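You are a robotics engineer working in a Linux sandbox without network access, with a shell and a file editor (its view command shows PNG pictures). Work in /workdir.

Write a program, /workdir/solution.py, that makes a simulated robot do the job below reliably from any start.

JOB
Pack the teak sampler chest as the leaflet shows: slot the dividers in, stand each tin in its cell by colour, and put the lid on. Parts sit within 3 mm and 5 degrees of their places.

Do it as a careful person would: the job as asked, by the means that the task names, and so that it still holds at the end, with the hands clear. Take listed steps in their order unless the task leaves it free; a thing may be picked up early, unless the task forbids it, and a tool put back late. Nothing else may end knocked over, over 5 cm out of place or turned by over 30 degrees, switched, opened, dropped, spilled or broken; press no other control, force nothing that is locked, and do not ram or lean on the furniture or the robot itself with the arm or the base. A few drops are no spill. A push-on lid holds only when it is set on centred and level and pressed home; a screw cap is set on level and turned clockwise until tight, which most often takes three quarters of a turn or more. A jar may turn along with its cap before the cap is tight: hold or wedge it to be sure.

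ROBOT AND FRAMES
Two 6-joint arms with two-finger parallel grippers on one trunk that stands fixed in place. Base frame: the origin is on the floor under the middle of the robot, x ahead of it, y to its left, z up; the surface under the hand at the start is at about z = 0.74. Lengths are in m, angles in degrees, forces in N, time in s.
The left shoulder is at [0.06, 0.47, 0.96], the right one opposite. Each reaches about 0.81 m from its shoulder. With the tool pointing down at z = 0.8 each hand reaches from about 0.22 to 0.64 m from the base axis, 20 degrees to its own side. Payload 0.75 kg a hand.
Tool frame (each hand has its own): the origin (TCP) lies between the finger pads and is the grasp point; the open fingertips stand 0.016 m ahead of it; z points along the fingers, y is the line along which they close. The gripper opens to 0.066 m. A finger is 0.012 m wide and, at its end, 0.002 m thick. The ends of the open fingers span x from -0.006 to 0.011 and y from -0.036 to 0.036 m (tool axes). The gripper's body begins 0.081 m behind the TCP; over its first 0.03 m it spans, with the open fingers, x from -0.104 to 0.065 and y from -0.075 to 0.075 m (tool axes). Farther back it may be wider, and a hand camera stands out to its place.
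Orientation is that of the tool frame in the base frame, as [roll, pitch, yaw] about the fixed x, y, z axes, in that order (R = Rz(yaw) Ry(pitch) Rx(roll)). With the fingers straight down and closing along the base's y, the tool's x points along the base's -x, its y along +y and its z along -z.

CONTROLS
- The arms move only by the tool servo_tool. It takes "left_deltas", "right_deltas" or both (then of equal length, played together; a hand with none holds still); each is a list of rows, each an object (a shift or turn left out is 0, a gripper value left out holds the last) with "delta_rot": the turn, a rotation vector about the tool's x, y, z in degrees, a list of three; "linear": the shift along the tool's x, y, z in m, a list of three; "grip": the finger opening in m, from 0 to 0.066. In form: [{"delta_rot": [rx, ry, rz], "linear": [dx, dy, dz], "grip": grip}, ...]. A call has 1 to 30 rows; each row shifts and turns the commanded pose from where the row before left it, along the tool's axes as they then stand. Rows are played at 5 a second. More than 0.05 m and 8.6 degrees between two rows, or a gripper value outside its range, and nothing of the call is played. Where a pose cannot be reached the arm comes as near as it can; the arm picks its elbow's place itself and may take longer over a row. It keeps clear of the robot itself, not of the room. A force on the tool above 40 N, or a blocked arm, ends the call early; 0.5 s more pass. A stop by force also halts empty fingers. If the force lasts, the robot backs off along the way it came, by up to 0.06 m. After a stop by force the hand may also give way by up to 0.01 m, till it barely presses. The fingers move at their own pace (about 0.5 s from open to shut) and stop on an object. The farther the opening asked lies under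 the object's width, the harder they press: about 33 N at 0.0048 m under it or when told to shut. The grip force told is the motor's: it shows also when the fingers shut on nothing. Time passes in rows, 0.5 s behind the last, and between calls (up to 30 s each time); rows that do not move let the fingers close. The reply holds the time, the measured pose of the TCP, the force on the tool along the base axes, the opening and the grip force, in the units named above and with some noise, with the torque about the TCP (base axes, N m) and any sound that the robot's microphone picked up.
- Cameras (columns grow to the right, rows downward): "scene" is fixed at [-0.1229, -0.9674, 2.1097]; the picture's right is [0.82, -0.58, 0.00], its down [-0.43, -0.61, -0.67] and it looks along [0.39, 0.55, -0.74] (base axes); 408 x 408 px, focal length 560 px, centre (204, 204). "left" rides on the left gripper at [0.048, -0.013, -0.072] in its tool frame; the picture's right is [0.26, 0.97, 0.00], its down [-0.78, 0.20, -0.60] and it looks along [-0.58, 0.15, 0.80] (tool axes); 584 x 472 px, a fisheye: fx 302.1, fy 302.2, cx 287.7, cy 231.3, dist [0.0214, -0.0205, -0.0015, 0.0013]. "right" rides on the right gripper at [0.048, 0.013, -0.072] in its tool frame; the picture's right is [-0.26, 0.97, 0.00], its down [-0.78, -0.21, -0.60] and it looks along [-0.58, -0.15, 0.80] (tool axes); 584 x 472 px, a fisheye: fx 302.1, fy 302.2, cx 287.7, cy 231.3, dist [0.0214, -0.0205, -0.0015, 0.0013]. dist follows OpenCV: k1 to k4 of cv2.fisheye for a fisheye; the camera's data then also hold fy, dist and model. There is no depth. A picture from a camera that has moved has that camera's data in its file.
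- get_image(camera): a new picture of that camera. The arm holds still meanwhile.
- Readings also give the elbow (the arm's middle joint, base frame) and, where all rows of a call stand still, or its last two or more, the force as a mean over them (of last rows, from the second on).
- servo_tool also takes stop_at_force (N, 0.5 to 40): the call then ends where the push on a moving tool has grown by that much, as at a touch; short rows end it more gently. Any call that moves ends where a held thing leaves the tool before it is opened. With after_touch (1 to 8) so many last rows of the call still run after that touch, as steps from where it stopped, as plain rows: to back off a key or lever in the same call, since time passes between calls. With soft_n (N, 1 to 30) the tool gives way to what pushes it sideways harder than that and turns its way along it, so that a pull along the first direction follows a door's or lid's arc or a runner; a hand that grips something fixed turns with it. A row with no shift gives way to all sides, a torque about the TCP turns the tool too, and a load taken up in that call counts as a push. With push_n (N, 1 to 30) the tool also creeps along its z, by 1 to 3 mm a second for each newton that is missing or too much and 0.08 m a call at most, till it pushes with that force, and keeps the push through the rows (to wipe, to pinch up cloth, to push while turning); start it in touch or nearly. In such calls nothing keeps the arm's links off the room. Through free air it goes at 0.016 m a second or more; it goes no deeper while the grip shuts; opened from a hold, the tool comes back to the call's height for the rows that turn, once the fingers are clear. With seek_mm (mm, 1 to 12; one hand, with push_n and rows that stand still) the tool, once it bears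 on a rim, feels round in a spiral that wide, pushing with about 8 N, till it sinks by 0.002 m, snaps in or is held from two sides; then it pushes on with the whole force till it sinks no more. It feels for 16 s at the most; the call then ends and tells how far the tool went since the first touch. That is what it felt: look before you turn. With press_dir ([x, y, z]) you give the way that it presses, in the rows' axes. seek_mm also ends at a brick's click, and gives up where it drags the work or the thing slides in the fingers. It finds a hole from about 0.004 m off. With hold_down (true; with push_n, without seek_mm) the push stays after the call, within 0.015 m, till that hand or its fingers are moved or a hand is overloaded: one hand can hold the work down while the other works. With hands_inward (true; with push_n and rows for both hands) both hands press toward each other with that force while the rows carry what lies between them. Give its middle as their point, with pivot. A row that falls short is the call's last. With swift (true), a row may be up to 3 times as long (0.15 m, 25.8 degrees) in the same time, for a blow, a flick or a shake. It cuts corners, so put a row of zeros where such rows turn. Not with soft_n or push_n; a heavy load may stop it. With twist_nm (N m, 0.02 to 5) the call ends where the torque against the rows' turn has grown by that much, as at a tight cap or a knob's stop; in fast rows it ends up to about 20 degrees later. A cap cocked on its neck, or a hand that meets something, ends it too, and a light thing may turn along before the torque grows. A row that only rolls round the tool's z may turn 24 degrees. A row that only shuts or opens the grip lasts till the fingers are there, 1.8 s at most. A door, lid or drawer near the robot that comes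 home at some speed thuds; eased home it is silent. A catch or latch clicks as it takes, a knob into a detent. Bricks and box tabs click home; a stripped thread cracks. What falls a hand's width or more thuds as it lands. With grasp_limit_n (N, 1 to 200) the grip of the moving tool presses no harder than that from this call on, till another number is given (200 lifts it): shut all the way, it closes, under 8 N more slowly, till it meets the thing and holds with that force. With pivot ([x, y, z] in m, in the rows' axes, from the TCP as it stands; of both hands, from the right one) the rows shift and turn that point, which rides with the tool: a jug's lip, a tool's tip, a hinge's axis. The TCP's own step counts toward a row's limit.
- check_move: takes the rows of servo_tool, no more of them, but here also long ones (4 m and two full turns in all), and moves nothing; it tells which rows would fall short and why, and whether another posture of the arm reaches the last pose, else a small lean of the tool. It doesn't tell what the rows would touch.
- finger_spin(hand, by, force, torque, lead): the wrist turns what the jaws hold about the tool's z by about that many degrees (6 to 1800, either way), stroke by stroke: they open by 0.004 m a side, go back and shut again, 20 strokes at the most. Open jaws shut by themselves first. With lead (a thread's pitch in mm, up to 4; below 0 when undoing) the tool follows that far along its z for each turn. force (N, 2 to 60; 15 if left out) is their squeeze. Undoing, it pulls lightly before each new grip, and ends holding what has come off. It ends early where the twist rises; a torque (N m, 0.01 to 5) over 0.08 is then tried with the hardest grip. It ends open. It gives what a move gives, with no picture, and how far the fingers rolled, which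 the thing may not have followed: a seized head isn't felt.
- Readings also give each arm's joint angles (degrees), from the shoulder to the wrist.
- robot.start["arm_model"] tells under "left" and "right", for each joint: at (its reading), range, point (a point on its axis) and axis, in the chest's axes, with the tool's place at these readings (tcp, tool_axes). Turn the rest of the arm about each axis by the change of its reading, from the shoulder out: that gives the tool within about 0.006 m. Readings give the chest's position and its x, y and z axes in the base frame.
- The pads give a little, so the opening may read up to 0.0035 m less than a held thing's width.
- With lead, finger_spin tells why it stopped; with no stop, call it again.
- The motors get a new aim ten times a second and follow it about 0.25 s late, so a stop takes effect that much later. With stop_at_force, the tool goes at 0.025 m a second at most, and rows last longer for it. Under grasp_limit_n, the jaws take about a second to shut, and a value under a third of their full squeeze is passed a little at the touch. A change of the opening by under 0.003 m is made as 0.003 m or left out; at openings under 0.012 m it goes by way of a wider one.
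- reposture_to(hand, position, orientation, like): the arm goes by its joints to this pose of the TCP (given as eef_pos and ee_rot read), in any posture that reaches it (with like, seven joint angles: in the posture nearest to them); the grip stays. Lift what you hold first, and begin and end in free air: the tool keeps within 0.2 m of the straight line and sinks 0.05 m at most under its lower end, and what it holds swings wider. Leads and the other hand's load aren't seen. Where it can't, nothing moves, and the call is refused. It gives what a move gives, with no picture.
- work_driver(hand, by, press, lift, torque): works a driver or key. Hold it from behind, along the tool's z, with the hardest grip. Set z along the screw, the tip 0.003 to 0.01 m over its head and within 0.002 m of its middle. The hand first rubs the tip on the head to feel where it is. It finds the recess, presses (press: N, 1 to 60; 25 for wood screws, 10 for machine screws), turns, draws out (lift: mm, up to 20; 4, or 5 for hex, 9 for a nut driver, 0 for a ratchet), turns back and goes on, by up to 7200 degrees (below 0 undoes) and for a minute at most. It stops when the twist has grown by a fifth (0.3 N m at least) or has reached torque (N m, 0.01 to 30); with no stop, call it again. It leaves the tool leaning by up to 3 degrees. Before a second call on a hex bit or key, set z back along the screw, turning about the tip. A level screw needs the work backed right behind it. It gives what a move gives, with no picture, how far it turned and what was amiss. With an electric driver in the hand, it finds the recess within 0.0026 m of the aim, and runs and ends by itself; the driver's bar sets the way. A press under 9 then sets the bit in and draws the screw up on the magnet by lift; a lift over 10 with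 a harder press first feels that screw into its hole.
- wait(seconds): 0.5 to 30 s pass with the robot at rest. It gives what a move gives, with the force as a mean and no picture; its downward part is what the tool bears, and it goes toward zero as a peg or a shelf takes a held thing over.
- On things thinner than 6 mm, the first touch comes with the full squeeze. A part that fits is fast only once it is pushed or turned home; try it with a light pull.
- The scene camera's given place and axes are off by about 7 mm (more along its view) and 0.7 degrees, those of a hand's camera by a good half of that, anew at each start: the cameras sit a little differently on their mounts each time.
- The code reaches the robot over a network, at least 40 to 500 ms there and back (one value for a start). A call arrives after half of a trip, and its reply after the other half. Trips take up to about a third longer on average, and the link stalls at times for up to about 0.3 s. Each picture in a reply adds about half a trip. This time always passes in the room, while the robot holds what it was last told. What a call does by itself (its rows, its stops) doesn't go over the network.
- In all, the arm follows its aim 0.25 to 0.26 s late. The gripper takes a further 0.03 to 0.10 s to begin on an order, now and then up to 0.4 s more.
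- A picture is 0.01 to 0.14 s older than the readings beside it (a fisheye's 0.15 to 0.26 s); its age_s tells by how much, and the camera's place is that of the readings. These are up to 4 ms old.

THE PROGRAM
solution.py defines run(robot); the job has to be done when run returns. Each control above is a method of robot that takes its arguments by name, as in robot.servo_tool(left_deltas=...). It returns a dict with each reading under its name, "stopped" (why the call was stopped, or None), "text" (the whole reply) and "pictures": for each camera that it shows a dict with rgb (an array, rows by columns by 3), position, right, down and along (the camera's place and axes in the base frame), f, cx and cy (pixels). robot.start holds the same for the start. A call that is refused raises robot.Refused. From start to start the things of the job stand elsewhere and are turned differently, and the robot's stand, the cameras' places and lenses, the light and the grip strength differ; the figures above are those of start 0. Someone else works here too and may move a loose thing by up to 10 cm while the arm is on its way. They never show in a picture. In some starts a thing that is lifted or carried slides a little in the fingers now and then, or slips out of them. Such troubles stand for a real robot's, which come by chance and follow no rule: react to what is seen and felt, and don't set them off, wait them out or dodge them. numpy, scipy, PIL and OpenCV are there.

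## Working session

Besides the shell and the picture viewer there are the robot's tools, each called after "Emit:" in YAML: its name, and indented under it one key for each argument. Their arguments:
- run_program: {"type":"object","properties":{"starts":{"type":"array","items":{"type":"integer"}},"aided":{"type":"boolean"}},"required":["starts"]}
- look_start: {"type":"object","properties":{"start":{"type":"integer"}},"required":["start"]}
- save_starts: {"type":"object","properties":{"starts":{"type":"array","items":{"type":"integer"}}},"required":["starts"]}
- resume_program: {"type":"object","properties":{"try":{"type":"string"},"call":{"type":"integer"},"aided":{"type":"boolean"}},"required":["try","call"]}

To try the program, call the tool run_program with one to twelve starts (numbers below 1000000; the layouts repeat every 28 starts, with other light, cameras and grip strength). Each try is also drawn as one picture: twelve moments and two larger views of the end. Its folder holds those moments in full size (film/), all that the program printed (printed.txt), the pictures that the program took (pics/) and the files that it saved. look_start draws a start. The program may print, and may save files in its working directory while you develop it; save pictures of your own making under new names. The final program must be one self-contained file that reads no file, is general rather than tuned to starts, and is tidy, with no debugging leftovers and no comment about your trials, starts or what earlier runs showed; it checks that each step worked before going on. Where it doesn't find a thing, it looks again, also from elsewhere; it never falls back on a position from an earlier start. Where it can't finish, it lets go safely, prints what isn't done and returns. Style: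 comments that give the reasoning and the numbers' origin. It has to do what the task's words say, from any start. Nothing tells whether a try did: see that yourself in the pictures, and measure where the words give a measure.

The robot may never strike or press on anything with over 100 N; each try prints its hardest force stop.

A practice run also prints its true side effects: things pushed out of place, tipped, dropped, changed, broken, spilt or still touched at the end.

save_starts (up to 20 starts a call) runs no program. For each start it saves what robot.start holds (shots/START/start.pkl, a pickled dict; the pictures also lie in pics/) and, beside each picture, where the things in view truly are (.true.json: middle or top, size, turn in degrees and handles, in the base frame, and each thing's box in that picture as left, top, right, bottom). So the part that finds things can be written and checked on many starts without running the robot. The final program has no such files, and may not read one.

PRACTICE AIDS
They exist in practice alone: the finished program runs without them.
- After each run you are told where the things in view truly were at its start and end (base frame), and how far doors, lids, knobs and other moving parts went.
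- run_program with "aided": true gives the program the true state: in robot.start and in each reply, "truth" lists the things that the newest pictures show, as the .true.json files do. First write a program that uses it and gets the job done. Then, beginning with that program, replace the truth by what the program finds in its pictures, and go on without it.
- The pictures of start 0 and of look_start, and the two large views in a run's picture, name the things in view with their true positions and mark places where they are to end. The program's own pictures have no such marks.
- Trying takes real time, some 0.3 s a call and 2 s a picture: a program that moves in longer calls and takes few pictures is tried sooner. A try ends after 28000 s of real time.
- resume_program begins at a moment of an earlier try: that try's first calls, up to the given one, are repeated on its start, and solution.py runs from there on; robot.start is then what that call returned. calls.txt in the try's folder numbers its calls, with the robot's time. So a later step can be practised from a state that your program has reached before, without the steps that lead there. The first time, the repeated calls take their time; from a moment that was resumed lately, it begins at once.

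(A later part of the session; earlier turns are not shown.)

```bash
cd /workdir; ls; wc -l src/*; cat src/80_job*
```

```text
__pycache__
dev
out
pics
runs
shots
solution.py
src
start0
  125 src/10_geometry.py
  116 src/20_shapes.py
  310 src/30_vision.py
  129 src/40_world.py
  158 src/50_arm.py
  103 src/60_parts.py
  290 src/70_eyes.py
  249 src/75_hands.py
  313 src/80_job.py
 1793 total


# ---------------------------------------------------------------------------
# The job
# ---------------------------------------------------------------------------

class Job(Hands):
    def __init__(self, robot):
        super().__init__(robot)
        self.unchecked = None       # the plan of what was last let go, until it has been looked at
        self.placings = Counter()

    def chest_on_bench(self):
        chest = self.world.where("chest")
        return np.linalg.norm(chest[:2, 3] - BENCH) < 0.02 and abs(wrap(yaw_of(chest) - np.pi / 2, np.pi)) < 8 * DEG

    def fetch_chest(self, plan):
        """Moves the chest, held by a wall and just clear of the table, to the bench."""
        world, (_, arm, _, goal) = self.world, plan
        G = inv(world.value["chest"])
        start = raised(arm.tool, TABLE + 0.025 - world.where("chest")[2, 3])
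        arm.go(start, pace=0.01, free=False)
        # Its corners would sweep the trays if it were turned before it is out from between them.
        arm.go(pose((min(0, 0.37 - world.where("chest")[0, 3]), 0, 0)) @ start, pace=0.02, free=False)
        arm.go(raised(goal @ G, 0.025), pace=0.02, free=False)
        arm.go(raised(goal @ G, 0.002), pace=0.008, free=False)
        T = world.where("chest")
        world.put("chest", flat(*T[:2, 3], TABLE, yaw_of(T)), spread((8, 8, 0.2), (0.1, 0.1, 5)))
        self.unchecked = plan
        self.let_go(arm, 0.04)

    def read_plate(self):
        """The leaflet's rows are told from the brass plate at the front; either hand may see that side."""
        for arm in self.arms["right"], self.arms["left"]:
            if "chest" in self.unsure:
                self.park(self.other(arm))
                self.post(arm)
                self.see(self.picture(arm), ["chest"])
        if "chest" in self.unsure:
            self.world.lose("chest")
            raise Setback("the chest's front does not show")

    def watch(self, arm, name, both_eyes):
        """Measures the held part and the chest anew; after a slide, one camera leaves its depth in doubt."""
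        there = self.see(self.picture(arm), [name] if name == "lid" else ["chest", name])
        if both_eyes or PARTS[name].watched and self.world.doubt(arm.side, name)[:3, :3].trace() > (1.5 * MM) ** 2:
            second = self.see(self.picture(self.other(arm)), ["chest", name])
            there = {thing: there.get(thing) or second.get(thing) for thing in ("chest", name)}
        if not there.get("chest"):
            self.world.lose("chest")
            raise Setback("the chest has been moved")
        if not there.get(name):
            raise Setback(f"the {name} does not show in the hand")

    def off_seat(self, name):
        return self.world.between("chest", name)[0][:3, 3] - np.array(PARTS[name].seat) * MM

    def height_of(self, name):
        """How high the highest corner of a part's foot stands over its seat."""
        slope = self.world.between("chest", name)[0][2, :2]
        return self.off_seat(name)[2] + PARTS[name].shape.corners.max(0)[:2] @ abs(slope)

    def seated(self, name):
        """Grooves keep a divider in its place; a lid that is not down over the lip stands 8 mm high.

        A tin's place is measured to 0.6 mm, so all of the 3 mm allowed is granted only after four goes.
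        """
        if name not in self.on("chest"):
            return False
        if name in TINS:
            return np.linalg.norm(self.off_seat(name)[:2]) < min(2 + self.placings[name] / 4, 3) * MM
        return name != "lid" or self.height_of(name) < 4 * MM

    def tool_for(self, name, goal, above):
        return self.world.where("chest") @ raised(goal, above) @ inv(self.world.value[name])

    def dip(self, plan, level, tight, beyond):
        """Lines a part up just over a level and takes it down through that by the shoulder alone.

        The other joints stick and slip by some 0.7 mm at each move; left
        alone they hold, and the shoulder's arc is known beforehand.
        """
        (name, arm, _, goal), part, world = plan, PARTS[plan.name], self.world
        reach = part.shape.corners.max(0)[1::-1] * part.watched
        for step in range(10):
            q = arm.joints_to(self.tool_for(name, goal, level))
            q[1] -= 0.55 * DEG
            if abs(q[1] - arm.joints[1]) < 0.15 * DEG:
                q[1] = arm.joints[1]
            arm.follow([q])
            self.watch(arm, name, part.watched and step == 0)
            target, true = world.where("chest") @ raised(goal, level), arm.joints + world.joint_error(arm.side)
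            now, then = [log6(inv(target) @ tool_pose(arm.side, true + [0, d, 0, 0, 0, 0]) @ world.value[name])
                         for d in (0, DEG)]
            degrees = now[2] / (now[2] - then[2])
            entry = now + degrees * (then - now)
            miss = abs(entry[:2]) + reach * abs(entry[5])
            NOTE("phase", text=f"  hover {now[2] / MM:.1f} entry {(entry[:2] / MM).round(2)} {(entry[3:] / DEG).round(2)} miss {(miss / MM).round(2)}")
            if (miss < np.array(tight) * MM * (1 + 0.1 * step)).all():
                break
        arm.follow([arm.joints + [0, (degrees + beyond) * DEG * t, 0, 0, 0, 0] for t in (0.33, 0.67, 1)], free=False)
        self.feel(arm, name)
        NOTE("phase", text=f"  dipped to {level / MM:.1f}: {self.height_of(name) / MM:.1f} {(self.off_seat(name) / MM).round(1)}")

    def feel(self, arm, name):
        """Looks again after a move in which the part or the chest may have given way."""
        self.world.loosen(name, spread(*PARTS[name].play))
        self.world.nudge("chest", 0.7, 0.4)
        self.watch(arm, name, PARTS[name].watched)

    def bring(self, plan):
        """Carries a held part over its seat."""
        (name, arm, _, goal), part, world = plan, PARTS[plan.name], self.world
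        self.rise(arm)
        if "chest" not in world.shape:
            self.search("chest")
        (self.post if part.watched else self.park)(self.other(arm))
        world.loosen(name, 4 * spread(*part.play))
        self.see(self.picture(arm), [name])
        NOTE("phase", text=f"carry {name}")
        if not arm.reaches(self.tool_for(name, goal, 0)):
            raise Setback(f"the {name} cannot be put in as it is held")
        self.travel(arm, self.tool_for(name, goal, OVER_ALL - TABLE - part.seat[2] * MM))
        world.loosen(name, 2 * spread(*part.play))
        world.nudge("chest", 2, 1)
        self.watch(arm, name, part.watched)

    def watch_lid(self, arm):
        """Once the lid hides the rim, the chest's outline tells no more than that it is still there."""
        self.world.loosen("lid", spread(0.3, 0.5))
        self.see(self.picture(arm), ["lid"])
        view = self.picture(self.other(arm))
        chest = self.world.sight(view, "chest", spread(1, 0.5))
        if not (self.see(view, ["lid"]).get("lid") and chest and chest.share > FOUND - 0.1):
            raise Setback("the lid or the chest is not where it should be")

    def set_on(self, plan):
        """Hooks one corner of the lid over the lip and draws it against that, which squares it up.

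        There is 0.7 mm of play round the lip. Tilted by 3 and 2 degrees, the corner hangs
        6 mm lower than its neighbours; shifted by up to 9 mm, the lid clears the tins.
        """
        name, arm, _, goal = plan
        x, y = -np.sign(apply(inv(self.world.where("chest") @ goal), SHOULDER[arm.side])[:2])

        def askew(outward, above, tilt):
            change = np.r_[np.array([x * outward, y * outward, above]) * MM, np.array([-3 * y, 2 * x, 0]) * tilt * DEG]
            return self.tool_for(name, goal @ exp6(change), 0)

        for above, tolerance in ((48, 4 * MM), (18, 1.5 * MM)):
            for _ in range(4):
                off = log6(inv(arm.tool) @ askew(3, above, 1))
                NOTE("phase", text=f"  hover {above} {(off / np.repeat([MM, DEG], 3)).round(1)}")
                if max(*abs(off[:2]), abs(off[2]) / 3, 0.1 * abs(off[5])) < tolerance:
                    break
                arm.go(askew(3, above, 1), pace=0.008)
                if above == 48:
                    self.watch(arm, name, True)
                else:
                    self.watch_lid(arm)
        for stage in ((3, 8.5, 1), (-5, 8, 1), (-4, 0, 0), (0, -3, 0)):
            arm.go(askew(*stage), pace=0.003, free=False)
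        self.watch_lid(arm)
        NOTE("phase", text=f"  down {self.height_of(name) / MM:.1f} {(self.off_seat(name) / MM).round(1)}")
        if self.height_of(name) > 5 * MM:
            raise Setback("the lid has caught on the lip")
        arm.press(10)
        self.watch_lid(arm)
        NOTE("phase", text=f"  pressed {self.height_of(name) / MM:.1f} {(self.off_seat(name) / MM).round(1)}")

    def push_home(self, plan):
        """Takes a part that has entered down to the floor; tells whether it got there."""
        name, arm, _, goal = plan
        if name in TINS:
            # A tin has 3.5 mm of play each way, so its cell does not centre it.
            for _ in range(3):
                arm.go(self.tool_for(name, goal, 0.006), pace=0.006, free=False)
                self.dip(plan, 0, (0.8, 0.8), 0.25)
                if np.linalg.norm(self.off_seat(name)[:2]) < 1.3 * MM:
                    break
        else:
            # In two goes, as one that has caught would swing round in the fingers.
            for above in (0.021, -0.003):
                if self.height_of(name) > above:
                    arm.go(self.tool_for(name, goal, above), pace=0.005, free=False)
                    self.feel(arm, name)
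                    NOTE("phase", text=f"  {'pushed' if above < 0 else 'half'} {self.height_of(name) / MM:.1f} {(self.off_seat(name) / MM).round(1)}")
                if self.height_of(name) > 0.03:
                    break
            if 1.7 * MM < self.height_of(name) < 6.5 * MM:
                arm.press(8)
                self.feel(arm, name)
                NOTE("phase", text=f"  pressed {self.height_of(name) / MM:.1f} {(self.off_seat(name) / MM).round(1)}")
        return self.height_of(name) < 2.5 * MM

    def slot_in(self, plan):
        """Lowers a divider or a tin, and lines it up anew just over any level at which it catches."""
        (name, arm, _, goal), part = plan, PARTS[plan.name]
        level = RIM - part.seat[2] * MM
        arm.go(self.tool_for(name, goal, level + 0.012), pace=0.008)
        for _ in range(6):
            self.dip(plan, level, part.tight, 0.6)
            if self.height_of(name) < level - 1.5 * MM:
                if self.push_home(plan):
                    return
                level = self.height_of(name) if self.height_of(name) < level - 6 * MM else level
            arm.go(raised(arm.tool, 0.005), free=False)
        raise Setback(f"the {name} does not go in")

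    def place(self, plan):
        (name, arm, hold, goal), world = plan, self.world
        entered = name != "lid" and "chest" in world.shape and np.linalg.norm(self.off_seat(name)) < 6 * MM
        if not (entered and self.push_home(plan)):
            self.bring(plan)
            (self.set_on if name == "lid" else self.slot_in)(plan)
        if name in TINS:
            world.put(name, pose(self.off_seat(name) * (1, 1, 0)) @ goal, spread((1.5, 1.5, 0.4), 0.2), "chest")
        else:
            # The grooves, or the lip, leave less play than the look at a held part is good to.
            world.put(name, goal, spread(1.5, 1) if name == "lid" else spread(0.4, 0.3), "chest")
        self.unchecked = plan
        self.placings[name] += 1
        self.let_go(arm, min(hold.opening, round(arm.width, 3) + 0.017))

    def inspect(self):
        """Looks at what was last let go: at the lid from the side, else down into the chest.

        The fingers may have shifted a neighbouring tin, so all of them are measured anew.
        """
        (name, arm, *_), world = self.unchecked, self.world
        if name == "lid" and name in world.shape:
            there = self.see(self.picture(self.other(arm)), [name])
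        else:
            view = self.look_at(world.where("chest")[:2, 3], 0.22, arm) or self.look_at(world.where("chest")[:2, 3], 0.22)
            world.nudge("chest", 3, 2)
            for tin in set(self.on("chest")) & set(TINS):
                world.nudge(tin, 0.5, 0)
            there = self.see(view, ["chest", *self.on("chest")]) if view else {}
            if not there.get("chest"):
                world.lose("chest")
                raise Setback("the chest has been moved")
        NOTE("phase", text=f"  final {[n for n in there if not there[n]]} " + " ".join(f"{n[:3]}{(self.off_seat(n) / MM).round(1)}" for n in self.on("chest") if n == name or np.linalg.norm(self.off_seat(n)) > 1.6 * MM))
        self.unchecked = None
        if not there.get(name):
            world.lose(name)

    def adopt(self, name):
        """A divider or a tin that turns up in its seat belongs to the chest from now on."""
        T = self.world.between("chest", name)[0]
        if name != "lid" and abs(self.off_seat(name)).max() < 4.5 * MM and T[2, 2] > np.cos(4 * DEG):
            NOTE("phase", text=f"adopt {name} {(self.off_seat(name) / MM).round(1)}")
            self.world.put(name, T, self.world.doubt("chest", name), "chest")

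    def left_to_do(self):
        return [name for name in PARTS if name != "chest" and not self.seated(name)]

    def step(self, setbacks):
        """Does the next thing that the state of the work calls for."""
        arm = next((arm for arm in self.arms.values() if arm.held), None)
        if arm and (setbacks[arm.held] >= 3 or arm.held not in ("chest", self.left_to_do()[0])):
            setbacks[arm.held] = 0
            self.unchecked = arm.plan
            self.put_down(arm)
        elif arm and arm.plan.goal is None:
            self.hand_over(arm)
        elif arm:
            (self.fetch_chest if arm.held == "chest" else self.place)(arm.plan)
        elif "chest" not in self.world.shape:
            self.search("chest")
        elif self.unchecked:
            self.inspect()
        elif not self.on("chest") and not self.chest_on_bench():
            self.pick("chest")
        elif "chest" in self.unsure:
            self.read_plate()
        elif (name := self.left_to_do()[0]) in self.world.shape:
            self.pick(name)
        else:
            self.search(name)
            self.adopt(name)

    def pack(self):
        """A part takes three steps if all goes well; a hold that fails three times is given up for a new one."""
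        steps, setbacks = Counter(), Counter()
        while self.left_to_do() or self.unchecked:
            name = (self.left_to_do() or ["lid"])[0]
            steps[name] += 1
            if steps[name] > 36:
                raise Defeat(f"the {name} could not be put in")
            try:
                self.step(setbacks)
            except Setback as setback:
                NOTE("phase", text=f"SETBACK {setback}")
                setbacks.update(arm.held for arm in self.arms.values() if arm.held)

    def withdraw(self):
        """Leaves both hands empty and clear of the work."""
        for arm in sorted(self.arms.values(), key=lambda arm: bool(arm.held)):
            with suppress(Setback, Defeat, self.robot.Refused):
                if arm.held:
                    self.put_down(arm)
                self.park(arm)


def run(robot):
    job = Job(robot)
    try:
        job.begin()
        job.pack()
        print("The chest is packed and closed.")
    except (Setback, Defeat, robot.Refused) as trouble:
        print(f"Stopped, as {trouble}. Not in place: {', '.join(job.left_to_do())}.")
    job.withdraw()
```

```bash
cd /workdir; cat src/75_hands*; cat src/70_eyes*
```

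```text
# ---------------------------------------------------------------------------
# Taking things up, passing them on and putting them down
# ---------------------------------------------------------------------------

BENCH = (0.315, -0.005)         # the chest's place, across the table, where both arms reach every cell
MEETING = (0.43, 0, 0.97)       # where the hands meet, high enough to lie level over everything
LEANS = range(0, 41, 4)

# pose is the tool's in the thing's axes. goal is the thing's pose in the chest, the chest's
# own in the base frame, or None for a part that goes to the other hand.
Hold = namedtuple("Hold", "pose lean opening")
Plan = namedtuple("Plan", "name arm hold goal")


def cheapest(options, surcharge):
    """The best of [(cost, option), ...]; the surcharge is slow to reckon, so only likely ones get it."""
    best, least = None, np.inf
    for cost, option in sorted(options, key=lambda entry: entry[0]):
        if cost < least and (cost := cost + surcharge(option)) < least:
            best, least = option, cost
            NOTE("plan", text=f"{option.arm.side} cost {cost:.0f} surcharge {surcharge(option):.0f} lean {option.hold.lean}")
    return best


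class Hands(Eyes):
    def __init__(self, robot):
        super().__init__(robot)
        self.misses = []            # the tool's poses at which a grip came to nothing

    def usual_holds(self, name, roll=0):
        part = PARTS[name]
        return [Hold(rolled(part.shape, roll) @ hold_pose(hold, lean), lean, part.opening * MM)
                for hold, lean in product(part.holds, LEANS)]

    def fallen_holds(self, name):
        """By its foot if a part stands on its head, else across it, 8 mm past its middle or just under it."""
        part, T = PARTS[name], self.world.where(name)
        if not lying(T):
            return self.usual_holds(name, np.pi)
        length, holds = T[:3, 2 if name in TINS else 0], []
        for along, about, lean in product(part.along, (0, np.pi), LEANS[::2]):
            tips = apply(T, part.shape.middle) + along * MM * length
            tips[2] = max(tips[2] - 8 * MM, lowest(part.shape, T) - 1.5 * MM)
            G = inv(T) @ pose(tips, pointing(np.arctan2(length[1], length[0]) + about, lean * DEG)) @ pose(-FINGERTIPS)
            holds += [Hold(flat(0, 0, 0, spin * DEG) @ G, lean, round(width_between(part.shape, inv(G)), 3) + 0.012)
                      for spin in (range(-24, 25, 8) if name in TINS else [0])]
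        return holds

    def goals(self, name, hold):
        if name == "chest":
            return [flat(*BENCH, TABLE, yaw) for yaw in both(np.pi / 2)]
        facing = np.arctan2(-hold.pose[0, 1], hold.pose[1, 1])
        return [flat(*np.array(PARTS[name].seat) * MM, yaw * DEG - facing) for yaw in PARTS[name].facings]

    def aim(self, name, hold, back=0.0):
        """The tool's pose for a hold, or so far short of it.

        On a part that leans the fingers close level, which rights it.
        """
        T = self.world.where(name)
        tool = T @ hold.pose
        if self.world.parent[name] in SIDES:
            return tool @ pose((0, 0, -back))
        roll = 0 if lying(T) else np.arctan(-tool[2, 1] / tool[2, 2])
        return raised(tool @ pose(FINGERTIPS) @ exp6([0, 0, 0, roll, 0, 0]) @ pose(-FINGERTIPS), back)

    @staticmethod
    def effort(arm, tool, rise):
        """Lean, twist and a stretched elbow cost precision; in degrees of lean, for either end of the way."""
        if not (arm.reaches(tool) and arm.reaches(raised(tool, rise))):
            return np.inf
        q = arm.joints_to(tool) / DEG
        return np.arccos(min(-tool[2, 2], 1)) / DEG / 2 + abs(q[5]) / 15 + max(0, 44 - q[2])

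    def plan(self, name):
        """The arm, hold and goal that take the least effort and leave the fingers room."""
        world, giver = self.world, self.arms.get(self.world.parent[name])
        fallen = not giver and world.where(name)[2, 2] < np.cos(50 * DEG)
        base, rise = (np.eye(4), 0.03) if name == "chest" else (world.where("chest"), 0.075)
        things, options = [other for other in world.shape if other != name], []
        for arm, hold in product([self.other(giver)] if giver else self.arms.values(),
                                 self.fallen_holds(name) if fallen else self.usual_holds(name)):
            start = self.aim(name, hold)
            first = hold.lean / 2 if giver else self.effort(arm, start, 0.08)
            if fallen:
                options.append((first, Plan(name, arm, hold, None)))
            elif first < np.inf:
                for goal in self.goals(name, hold):
                    cost = first + self.effort(arm, base @ goal @ hold.pose, rise)
                    if name == "chest":
                        # It is best turned little, and hangs less askew from a long wall.
                        cost += abs(wrap(yaw_of(goal) - yaw_of(world.where(name)))) / DEG / 8
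                        cost += 6 * (abs(hold.pose[0, 3]) > 0.05)
                    options.append((cost, Plan(name, arm, hold, goal)))

        def surcharge(plan):
            """For each mm that the gripper lacks of its room at either end, and for repeating a miss."""
            points, start = bulk(plan.hold.opening), self.aim(name, plan.hold)
            gap = world.gap(apply(start, points), [giver.side] if giver else things)
            lack = max(0, (15 if giver else 8) - gap / MM)
            if not fallen:
                lack += max(0, 3 - world.gap(apply(base @ plan.goal @ plan.hold.pose, points), things) / MM)
            return 8 * lack + 40 * sum(abs(apply(start, points) - apply(miss, points)).max() < 0.02 for miss in self.misses)

        best = cheapest(options, surcharge)
        if best is None:
            raise Defeat(f"the {name} is out of reach")
        return best

    def post(self, arm):
        """Stations the free hand where its camera sees two sides of the chest, clear of the other."""
        chest = self.world.where("chest")[:2, 3]
        for facing in -arm.outward * np.array([130, 115, 100, 85, 70]) * DEG:
            T = pose((*(chest - 0.235 * rot_z(facing)[:2, 0]), 0.85), pointing(facing + arm.outward * 3 * DEG, 12 * DEG))
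            if arm.reaches(T):
                if arm.miss(T)[0] > 0.02:
                    self.travel(arm, T)
                    arm.relax()
                return

    def check(self, arm, name, around):
        """Makes sure that a thing, and if asked what lies round it, is where it was."""
        view = self.picture(arm)
        there, moved = self.survey(view) if around and name in self.on(None) else (self.see(view, [name]), False)
        if self.world.parent[name] in SIDES:
            return
        if not there.get(name):
            self.world.lose(name)
        if moved or not there.get(name):
            raise Setback(f"the {name} or a neighbour has been moved")

    def close_on(self, plan):
        """Goes in on a thing from 80 mm off, looking at it at each stage of the way, and grips it."""
        (name, arm, hold, _), part, world = plan, PARTS[plan.name], self.world
        standing = world.parent[name] not in SIDES
        way = (self.aim(name, hold, 1) - self.aim(name, hold))[:3, 3]
        top = ((apply(world.where(name), part.shape.corners) - apply(self.aim(name, hold), FINGERTIPS)) @ way).max()
        for back, tolerance in ((top + 0.014, 2 * part.leeway * MM), (0, part.leeway * MM)):
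            for _ in range(4):
                self.check(arm, name, around=back > 0)
                if not arm.reaches(self.aim(name, hold)):
                    raise Setback(f"the {name} does not lie right for this hold")
                off = log6(inv(arm.tool) @ self.aim(name, hold, back))
                NOTE("phase", text=f"  hover {back / MM:.0f} {(off / np.repeat([MM, DEG], 3)).round(1)}")
                # Being too far in does less harm; as small steps upward stick, it is mended by a new approach.
                shift, turn = np.linalg.norm([*off[:2], max(off[2], -off[2] / 2)]), np.linalg.norm(off[3:])
                if shift < tolerance and turn < tolerance / MM * DEG:
                    break
                if off[2] < -1.5 * MM:
                    arm.go(self.aim(name, hold, back + 0.008), pace=0.012, free=False)
                arm.go(self.aim(name, hold, back), pace=0.012, grip=hold.opening, free=standing and back > 0)
                world.loosen(name, world.sliding(name, 0.5, 0.3) if standing else spread(0.5, 0.3))
            if back > 0:
                self.misses.append(self.aim(name, hold))
                arm.go(self.aim(name, hold), pace=0.012, free=False)
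        if shift > 6 * MM:
            raise Setback(f"the fingers do not get to the {name}")
        width = width_between(part.shape, inv(hold.pose))
        arm.relax()
        arm.grip(0.0, grasp_limit_n=part.squeeze)
        NOTE("phase", text=f"  gripped {arm.opening / MM:.1f} of {width / MM:.1f} miss {shift / MM:.1f} {turn / DEG:.1f}")
        # The pads give by up to 3.5 mm.
        if not max(width - 3.6 * MM, 1 * MM) < arm.opening < width + 2 * MM:
            arm.grip(hold.opening)
            raise Setback(f"the fingers missed the {name}")
        self.misses.pop()
        arm.held, arm.width, arm.plan = name, arm.opening, plan
        held = inv(arm.tool) @ self.aim(name, hold) @ inv(hold.pose)
        held[1, 3] -= apply(held @ hold.pose, FINGERTIPS)[1]
        world.put(name, held, 4 * spread(*part.play), arm.side)

    def hindrance(self, plan):
        """An upright part that stands where the gripper has to go, if there is one."""
        points = apply(self.aim(plan.name, plan.hold), bulk(plan.hold.opening))
        for name in self.on(None):
            if name not in (plan.name, "chest") and self.world.where(name)[2, 2] > 0.95 and self.world.gap(points, [name]) < 0:
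                return name
        return None

    def pick(self, name):
        """Takes up a thing, or first what is in the way of that."""
        plan = self.plan(name)
        if hindrance := self.hindrance(plan):
            NOTE("phase", text=f"HINDRANCE {hindrance}")
            name, plan = hindrance, self.plan(hindrance)
        arm, other = plan.arm, self.other(plan.arm)
        NOTE("phase", text=f"pick {name} {arm.side} lean {plan.hold.lean} {'' if plan.goal is not None else 'fallen'}")
        if PARTS[name].watched and np.linalg.norm(self.world.where(name)[:2, 3] - other.tool[:2, 3]) > 0.3:
            self.post(other)
        else:
            self.park(other)
        self.travel(arm, self.aim(name, plan.hold, 0.08))
        self.world.nudge(name, 3, 2)
        self.close_on(plan)

    def hand_over(self, giver):
        """Turns a fallen part in mid-air so that the other hand gets the usual hold on it."""
        name, world, taker = giver.held, self.world, self.other(giver)
        self.rise(giver)
        self.park(taker)
        plan, given = self.plan(name), inv(world.value[name])

        def strain(T):
            """A hand that points upward hangs down among the things."""
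            return max(max(arm.strain(T @ G), 1.1 + 4 * ((T @ G)[2, 2] - 0.15)) for arm, G in
                       ((giver, given), (taker, plan.hold.pose)))

        T = min((pose(MEETING, axes) @ pose(-PARTS[name].shape.middle)
                 for axes in Rotation.random(6000, random_state=0).as_matrix()), key=strain)
        NOTE("phase", text=f"hand over {name} strain {strain(T):.2f} {(giver.joints_to(T @ given) / DEG).round()} {(taker.joints_to(T @ plan.hold.pose) / DEG).round()}")
        giver.go(T @ given, pace=0.025, free=False)
        giver.relax()
        taker.go(self.aim(name, plan.hold, 0.08), grip=plan.hold.opening, free=False)
        world.loosen(name, spread(4, (8, 3, 3)))
        try:
            self.close_on(plan)
        except Setback:
            taker.back_off()
            raise
        giver.held = None
        giver.grip(giver.plan.hold.opening)
        giver.back_off()
        self.park(giver)
        world.loosen(name, spread(1, 1.5))

    def let_go(self, arm, opening):
        """An arm that still presses would drag the thing along as the fingers open."""
        arm.held = None
        arm.relax()
        arm.grip(opening)
        arm.go(raised(arm.tool, 0.055), pace=0.012, free=False)

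    def put_down(self, arm):
        """Sets what a hand holds on the freest spot beside the bench, to be taken afresh."""
        name, shape = arm.held, PARTS[arm.held].shape
        others = [self.world.where(other)[:2, 3] for other in PARTS if other != name and other in self.world.value]
        spots = [np.array([x, y * arm.outward]) for x, y in ((0.315, 0.23), (0.35, 0.23), (0.335, 0.36))]
        spot = max(spots, key=lambda spot: min([0.13, *(np.linalg.norm(spot - other) for other in others)]))
        T = pose(axes=pointing(-arm.outward * np.pi / 2, arm.plan.hold.lean * DEG))
        held = T @ self.world.value[name]
        T[:3, 3] = (*spot, TABLE) - np.r_[apply(held, shape.middle)[:2], lowest(shape, held)]
        NOTE("phase", text=f"put down {name}")
        self.travel(arm, raised(T, 0.015))
        with suppress(Setback):
            arm.go(T, pace=0.005, free=False)
        self.world.lose(name)
        self.let_go(arm, arm.plan.hold.opening)


# ---------------------------------------------------------------------------
# Looking for things and at them
# ---------------------------------------------------------------------------

OVER_ALL = 0.828    # clears the tallest things: the lid's knob (0.806) and a tin in its cell (0.811)
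CLEAR = 0.86        # so does an empty hand with its TCP at this height, uncalibrated as it may be
FOUND = 0.36        # share of its outline that a thing shows at least where it really is
SURE = 0.55         # and more than this if it also lies as it is thought to
MARKED = 0.25       # a leaf or a notch gives its patch more contrast than this, grain and sheen less
# Spots to look at; between them they cover the table in reach.
SPOTS = [(0.55, 0.02), (0.55, -0.27), (0.55, 0.3), (0.35, -0.02), (0.36, -0.25), (0.36, 0.25),
         (0.5, -0.47), (0.5, 0.47), (0.55, -0.12), (0.55, 0.14)]


class Eyes:
    def __init__(self, robot):
        self.robot, self.world = robot, World()
        self.arms = {side: Arm(robot, self.world, side, self.hear) for side in SIDES}
        self.hear(robot.start)
        self.mount, self.balance = {}, {}
        self.unsure = {"chest"}     # things that may be the other way round
        self.astray = set()         # things that were not in their place when last in view
        for side, arm in self.arms.items():
            self.mount[side] = inv(pose_read(robot.start, side)) @ camera_pose(robot.start["pictures"][side])
            self.world.put(arm.camera, self.mount[side], spread((3, 3, 6), 0.25), side)

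    def hear(self, reply):
        for side in SIDES:
            self.world.arm_read(side, joints_for(side, pose_read(reply, side)), reply[side + "_grip_width"])

    def other(self, arm):
        return self.arms["left" if arm.side == "right" else "right"]

    def on(self, parent):
        """The known things that lie in the chest or, for None, about the table."""
        return [name for name in self.world.shape if self.world.parent[name] == parent]

    def picture(self, arm, masked=True):
        picture = self.robot.get_image(camera=arm.side)["pictures"][arm.side]
        if arm.side not in self.balance:
            self.balance[arm.side] = table_colour(picture["rgb"])
        view = View(arm.camera, picture, self.balance[arm.side])
        if masked:
            view.clear = ~view.mask(self.world.scene(arm.camera, without=PARTS))
        return view

    def home(self, arm):
        return pose((0.27, arm.outward * 0.33, 0.94), pointing(0))

    def begin(self):
        """Brings both arms to a known command, and measures the cameras' mounts on the fingers."""
        for arm in self.arms.values():
            arm.resync(self.home(arm))
            arm.grip(WIDE)
            view = self.picture(arm, masked=False)
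            self.world.absorb(arm.camera, arm.side, *self.world.sight(view, arm.side, 0)[:3])

    def rise(self, arm):
        """Goes straight up till the hand, and what it holds, can pass over everything."""
        lack = CLEAR - arm.tool[2, 3]
        if arm.held:
            lack = OVER_ALL - lowest(PARTS[arm.held].shape, self.world.where(arm.held))
        if lack > 0.006:
            arm.go(raised(arm.tool, lack), pace=0.015, free=False)
        return arm.tool[2, 3] + min(lack, 0)

    def travel(self, arm, T):
        """Up, across and down; an empty hand opens on the way."""
        how = {"pace": 0.025} if arm.held else {"grip": WIDE}
        if np.linalg.norm(T[:2, 3] - arm.tool[:2, 3]) > 0.02 or arm.miss(T)[1] > 15 * DEG:
            height = self.rise(arm)
            if T[2, 3] < height - 0.006:
                arm.go(raised(T, height - T[2, 3]), **how)
        arm.go(T, **how)

    def park(self, arm):
        if arm.miss(self.home(arm))[0] > 0.03:
            self.travel(arm, self.home(arm))

    def vantage(self, arm, spot, distance):
        """A pose from which the spot shows just under the gap between the open fingers."""
        target = np.array([*spot, TABLE + 0.03])
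        toward = target - SHOULDER[arm.side]
        ray = np.array([-0.36, 0.13 * arm.outward, 0.92])
        for lean in (0, 8, 16, 24, 32):
            axes = pointing(np.arctan2(toward[1], toward[0]), lean * DEG)
            T = pose(target - axes @ (self.mount[arm.side][:3, 3] + distance * ray), axes)
            if arm.reaches(T):
                return T
        return None

    def look_at(self, spot, distance, arm=None):
        """A view of a spot by this hand, else by the nearest empty one; None if neither gets there."""
        for arm in [arm] if arm else sorted(self.arms.values(), key=lambda a: -spot[1] * a.outward):
            T = self.vantage(arm, spot, distance)
            if T is not None and not arm.held:
                if np.linalg.norm(self.other(arm).tool[:2, 3] - T[:2, 3]) < 0.3:
                    self.park(self.other(arm))
                self.travel(arm, T)
                return self.picture(arm)
        return None

    def see(self, view, names):
        """Fits the named things where they are thought to be: {name: whether it is there} for those in view."""
        world, there = self.world, {}
        for name in names:
            sighting = world.sight(view, name)
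            surprising = sighting and sighting.surprise > 3.5
            if sighting and (sighting.share < 0.5 or surprising) and (world.parent[name] != "chest" or name in TINS):
                # It may have been nudged, or have slid and swung between the pads.
                slack = world.sliding(name, 3 if world.parent[name] else 8, 5) + spread(1, 0.5)
                if world.parent[name] in SIDES:
                    slack = carried(spread((5, 0.5, 5), (1, 6, 2)), world.value[name])
                wider = world.sight(view, name, slack)
                if wider and wider.share > max(0.48, sighting.share + (-0.03 if surprising else 0.12)):
                    NOTE("phase", text=f"    wider {name} {sighting.share:.2f} {wider.share:.2f} {(log6(inv(world.between(view.camera, name)[0]) @ wider.pose) / np.repeat([MM, DEG], 3)).round(1)}")
                    world.loosen(name, slack)
                    sighting = wider
            NOTE("see", thing=name, sighting=sighting, before=world.between(view.camera, name)[0])
            if sighting:
                there[name] = sighting.share > FOUND
                (self.astray.discard if there[name] else self.astray.add)(name)
            if there.get(name):
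                world.absorb(view.camera, name, *sighting[:3])
                if name in self.unsure:
                    self.find_front(view) if name == "chest" else self.find_top(view, name)
        NOTE("state", eyes=self, view=view)
        return there

    def patch(self, view, T, normal, points):
        """The colours of a flat patch (mm, in T's axes); None unless it is in plain view at over 20 degrees."""
        points = apply(T, np.array(points) * MM)
        distance, pixels = np.linalg.norm(points, axis=1), view.project(points)
        rays = points / distance[:, None]
        plain = view.shows(pixels) & (cast(self.world.scene(view.camera), rays)[0] > distance - 2 * MM)
        if plain.mean() < 0.7 or (rays @ T[:3, :3] @ normal).mean() > -0.35:
            return None
        return view.sample(pixels[None, plain])[0]

    def find_front(self, view):
        """Turns the chest's axes so that the brass plate is at -y, once a long side is in plain view."""
        T = self.world.between(view.camera, "chest")[0]
        side = np.sign(inv(T)[1, 3])
        colours = self.patch(view, T, (0, side, 0), [(x, 64 * side, z) for x in range(-20, 21, 2) for z in range(16, 27, 2)])
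        if colours is not None:
            a, b, _ = colour_of(colours)
            NOTE("front", red=np.median(a - 0.55 * b), b=np.median(b), side=side)
            self.unsure.remove("chest")
            if (np.median(a - 0.55 * b) < 0.02) == (side > 0):
                self.world.turn_about("chest", flat(0, 0, 0, np.pi))

    def find_top(self, view, name):
        """Tells a fallen part's top from its foot by the leaf or the notches, once either end is in plain view."""
        part, T = PARTS[name], self.world.between(view.camera, name)[0]
        contrasts = np.full(2, np.nan)
        for end, (normal, points) in product((0, 1), part.mark):
            colours = self.patch(view, T @ rolled(part.shape, end * np.pi), normal, points)
            if colours is not None:
                light = np.percentile(colours, (8, 92), axis=0) + 30
                contrasts[end] = np.log(light[1] / light[0]).max()
        NOTE("top", thing=name, contrasts=contrasts)
        marked, plain = np.nan_to_num(contrasts, nan=MARKED)
        if abs(marked - plain) > 0.08:
            self.unsure.remove(name)
            if plain > marked:
                self.world.turn_about(name, rolled(part.shape, np.pi))
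                self.world.loosen(name, spread(2, 0))

    def has_knob(self, view, T):
        """The lid has the chest's outline; only its brass knob tells it from that."""
        colours = self.patch(view, T, (0, 0, 1), list(product(range(-6, 7, 3), range(-6, 7, 3), [62])))
        return colours is not None and likeness(BRASS, colours).mean() > 0.25

    def guesses(self, view, name, fell_at):
        """Where a thing may be, going by its colour: (score, pose, its spread, whether it stands level)."""
        part, world, camera = PARTS[name], self.world, self.world.where(view.camera)
        inside = set(self.on("chest")) & set(TINS) if name == "chest" else ()
        stuffs = {PARTS[thing].shape.stuff[0] for thing in (name, *inside)}
        floor = TABLE if name == "chest" else TRAY_FLOOR
        tilt = np.sqrt(np.diag(world.doubt(None, view.camera))[3:].max()) / DEG
        for score, x, y, yaw in likely_places(view, camera, stuffs, floor, part.footprint):
            if score > 0.5:
                yield score + 0.1, flat(x, y, floor, yaw), spread(5 + tilt, (0.5 + tilt, 0.5 + tilt, 5)), True
        if fell_at is None:
            return
        # What has fallen may have dropped into its seat, or lie on the table or on top of the chest.
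        chest = world.where("chest")
        yield 0.8, chest @ seat_pose(name), spread(2.5, 1), False
        for (footprint, stances), on_chest in product(part.fallen, (False, True)):
            floor = TABLE + 42 * MM if on_chest else TRAY_FLOOR
            near, reach = (chest[:2, 3], 0.1) if on_chest else (fell_at, 0.5 if name in TINS else 0.25)
            places = likely_places(view, camera, stuffs, floor, footprint)
            for (score, x, y, yaw), (roll, sway, lift) in product(places, stances):
                if score > 0.35 and np.linalg.norm(near - (x, y)) < reach:
                    T = rolled(part.shape, roll * DEG)
                    T = flat(x, y, floor + lift * MM - lowest(part.shape, T), yaw) @ T
                    T[:2, 3] += (x, y) - apply(T, part.shape.middle)[:2]
                    about_middle = pose(-part.shape.middle, rolled(part.shape, roll * DEG)[:3, :3])
                    yield score, T, carried(spread(5, (sway, min(sway, 4), 5)), about_middle), False

    def spot(self, view, name, within=1.0):
        """Looks all over a picture for a thing that is not where it was, or not yet known."""
        part, world, camera = PARTS[name], self.world, self.world.where(view.camera)
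        last = world.where(name) if name in world.value else None
        fallen = last is not None and name not in world.shape and name != "chest"
        inside = self.on("chest") if name == "chest" else []
        scene = world.scene(view.camera, {name, *inside, *self.astray})
        if part.shape.stuff[0] == BIRCH:
            # One divider's outline fits well on another, so those accounted for are blanked out.
            view = copy(view)
            view.clear = view.clear & ~view.mask([entry for entry in scene if entry[0].stuff[0] == BIRCH])
        found = []
        for score, T, doubt, level in self.guesses(view, name, last[:2, 3] if fallen else None):
            if last is not None and np.linalg.norm(last[:2, 3] - T[:2, 3]) > within:
                continue
            if last is not None and level:
                T = T @ flat(0, 0, 0, np.pi * (last[:2, 0] @ T[:2, 0] < 0))
            contents = [(world.shape[other], inv(camera) @ T @ world.value[other]) for other in inside]
            sighting = fit(view, part.shape, inv(camera) @ T, doubt, scene + contents)
            NOTE("spot", thing=name, at=(score, *T[:2, 3], yaw_of(T)), sighting=sighting, askew=not level and (round(np.arccos(T[2, 2]) / DEG), round(lowest(part.shape, T), 3)))
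            if (sighting and sighting.share > FOUND + 0.1 and sighting.least > 0.25 and sighting.points > 24
                    and (part.shape.stuff[0] != TEAK or self.has_knob(view, sighting.pose) == (name == "lid"))):
                found.append((sighting.share + score / 2, sighting, T, doubt, level))
        if found:
            _, sighting, T, doubt, level = max(found, key=lambda entry: entry[0])
            if fallen and name not in TINS:
                doubt = doubt + spread(0, 3)
            elif level:
                seen = camera @ sighting.pose
                T = flat(*seen[:2, 3], T[2, 3], yaw_of(seen))
                doubt = spread((60, 60, 0.2), (0.1, 0.1, 20)) if name == "chest" else spread((60, 60, 1.5), (0.5, 0.5, 20))
            world.shape[name] = part.shape
            world.put(name, T, doubt)
            world.absorb(view.camera, name, *sighting[:3])
            self.astray.discard(name)
            if fallen and part.mark:
                self.unsure.add(name)
                self.find_top(view, name)
            NOTE("phase", text=f"    spotted {name} {world.where(name)[:3, 3].round(3)} {level} {np.arccos(world.where(name)[2, 2].clip(-1, 1)) / DEG:.0f} {sighting.share:.2f} {sighting.points}")
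        return bool(found)

    def survey(self, view):
        """Checks all that lies about; gives what was seen, and whether any of it had been moved."""
        for name in self.on(None):
            self.world.nudge(name, 1, 0.5)
        there = self.see(view, self.on(None))
        moved = [name for name in there if not there[name] and self.spot(view, name, within=0.13)]
        NOTE("state", eyes=self, view=view)
        return there | dict.fromkeys(moved, True), bool(moved)

    def examine(self, name):
        """Looks at a fallen part from other sides, as one picture may mislead about its height, tilt and top."""
        for shift in ((-0.04, 0.11), (-0.04, -0.11), (-0.07, 0), (0, 0)):
            view = self.look_at(self.world.where(name)[:2, 3] + shift, 0.23)
            if view is None:
                continue
            self.see(view, [other for other in self.on(None) if other != name])
            sighting = self.world.sight(view, name) if name in self.world.shape else None
            if sighting and sighting.share > SURE:
                self.see(view, [name])
                if name not in self.unsure:
                    return
            elif sighting or name not in self.world.shape:
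                self.world.lose(name)
                self.spot(view, name, within=0.13)
                NOTE("state", eyes=self, view=view)

    def search(self, name):
        """Looks at one spot after another, first where the thing was last seen."""
        world, spots, lost = self.world, SPOTS, name in self.world.value
        NOTE("phase", text=f"search {name}")
        if lost:
            last = world.where(name)[:2, 3]
            spots = [last, *sorted(SPOTS, key=lambda spot: np.linalg.norm(spot - last))]
        for distance, spot in product((0.32, 0.25), spots):
            view = self.look_at(spot, distance)
            if view is None:
                continue
            self.survey(view)
            for missing in sorted(PARTS, key=lambda n: n != "lid"):
                if missing not in world.shape and (missing == name or missing not in world.value):
                    self.spot(view, missing)
            NOTE("state", eyes=self, view=view)
            if lost and name != "chest" and name in world.shape:
                self.examine(name)
            if name in world.shape:
                return
        raise Defeat(f"the {name} is nowhere to be seen")
```

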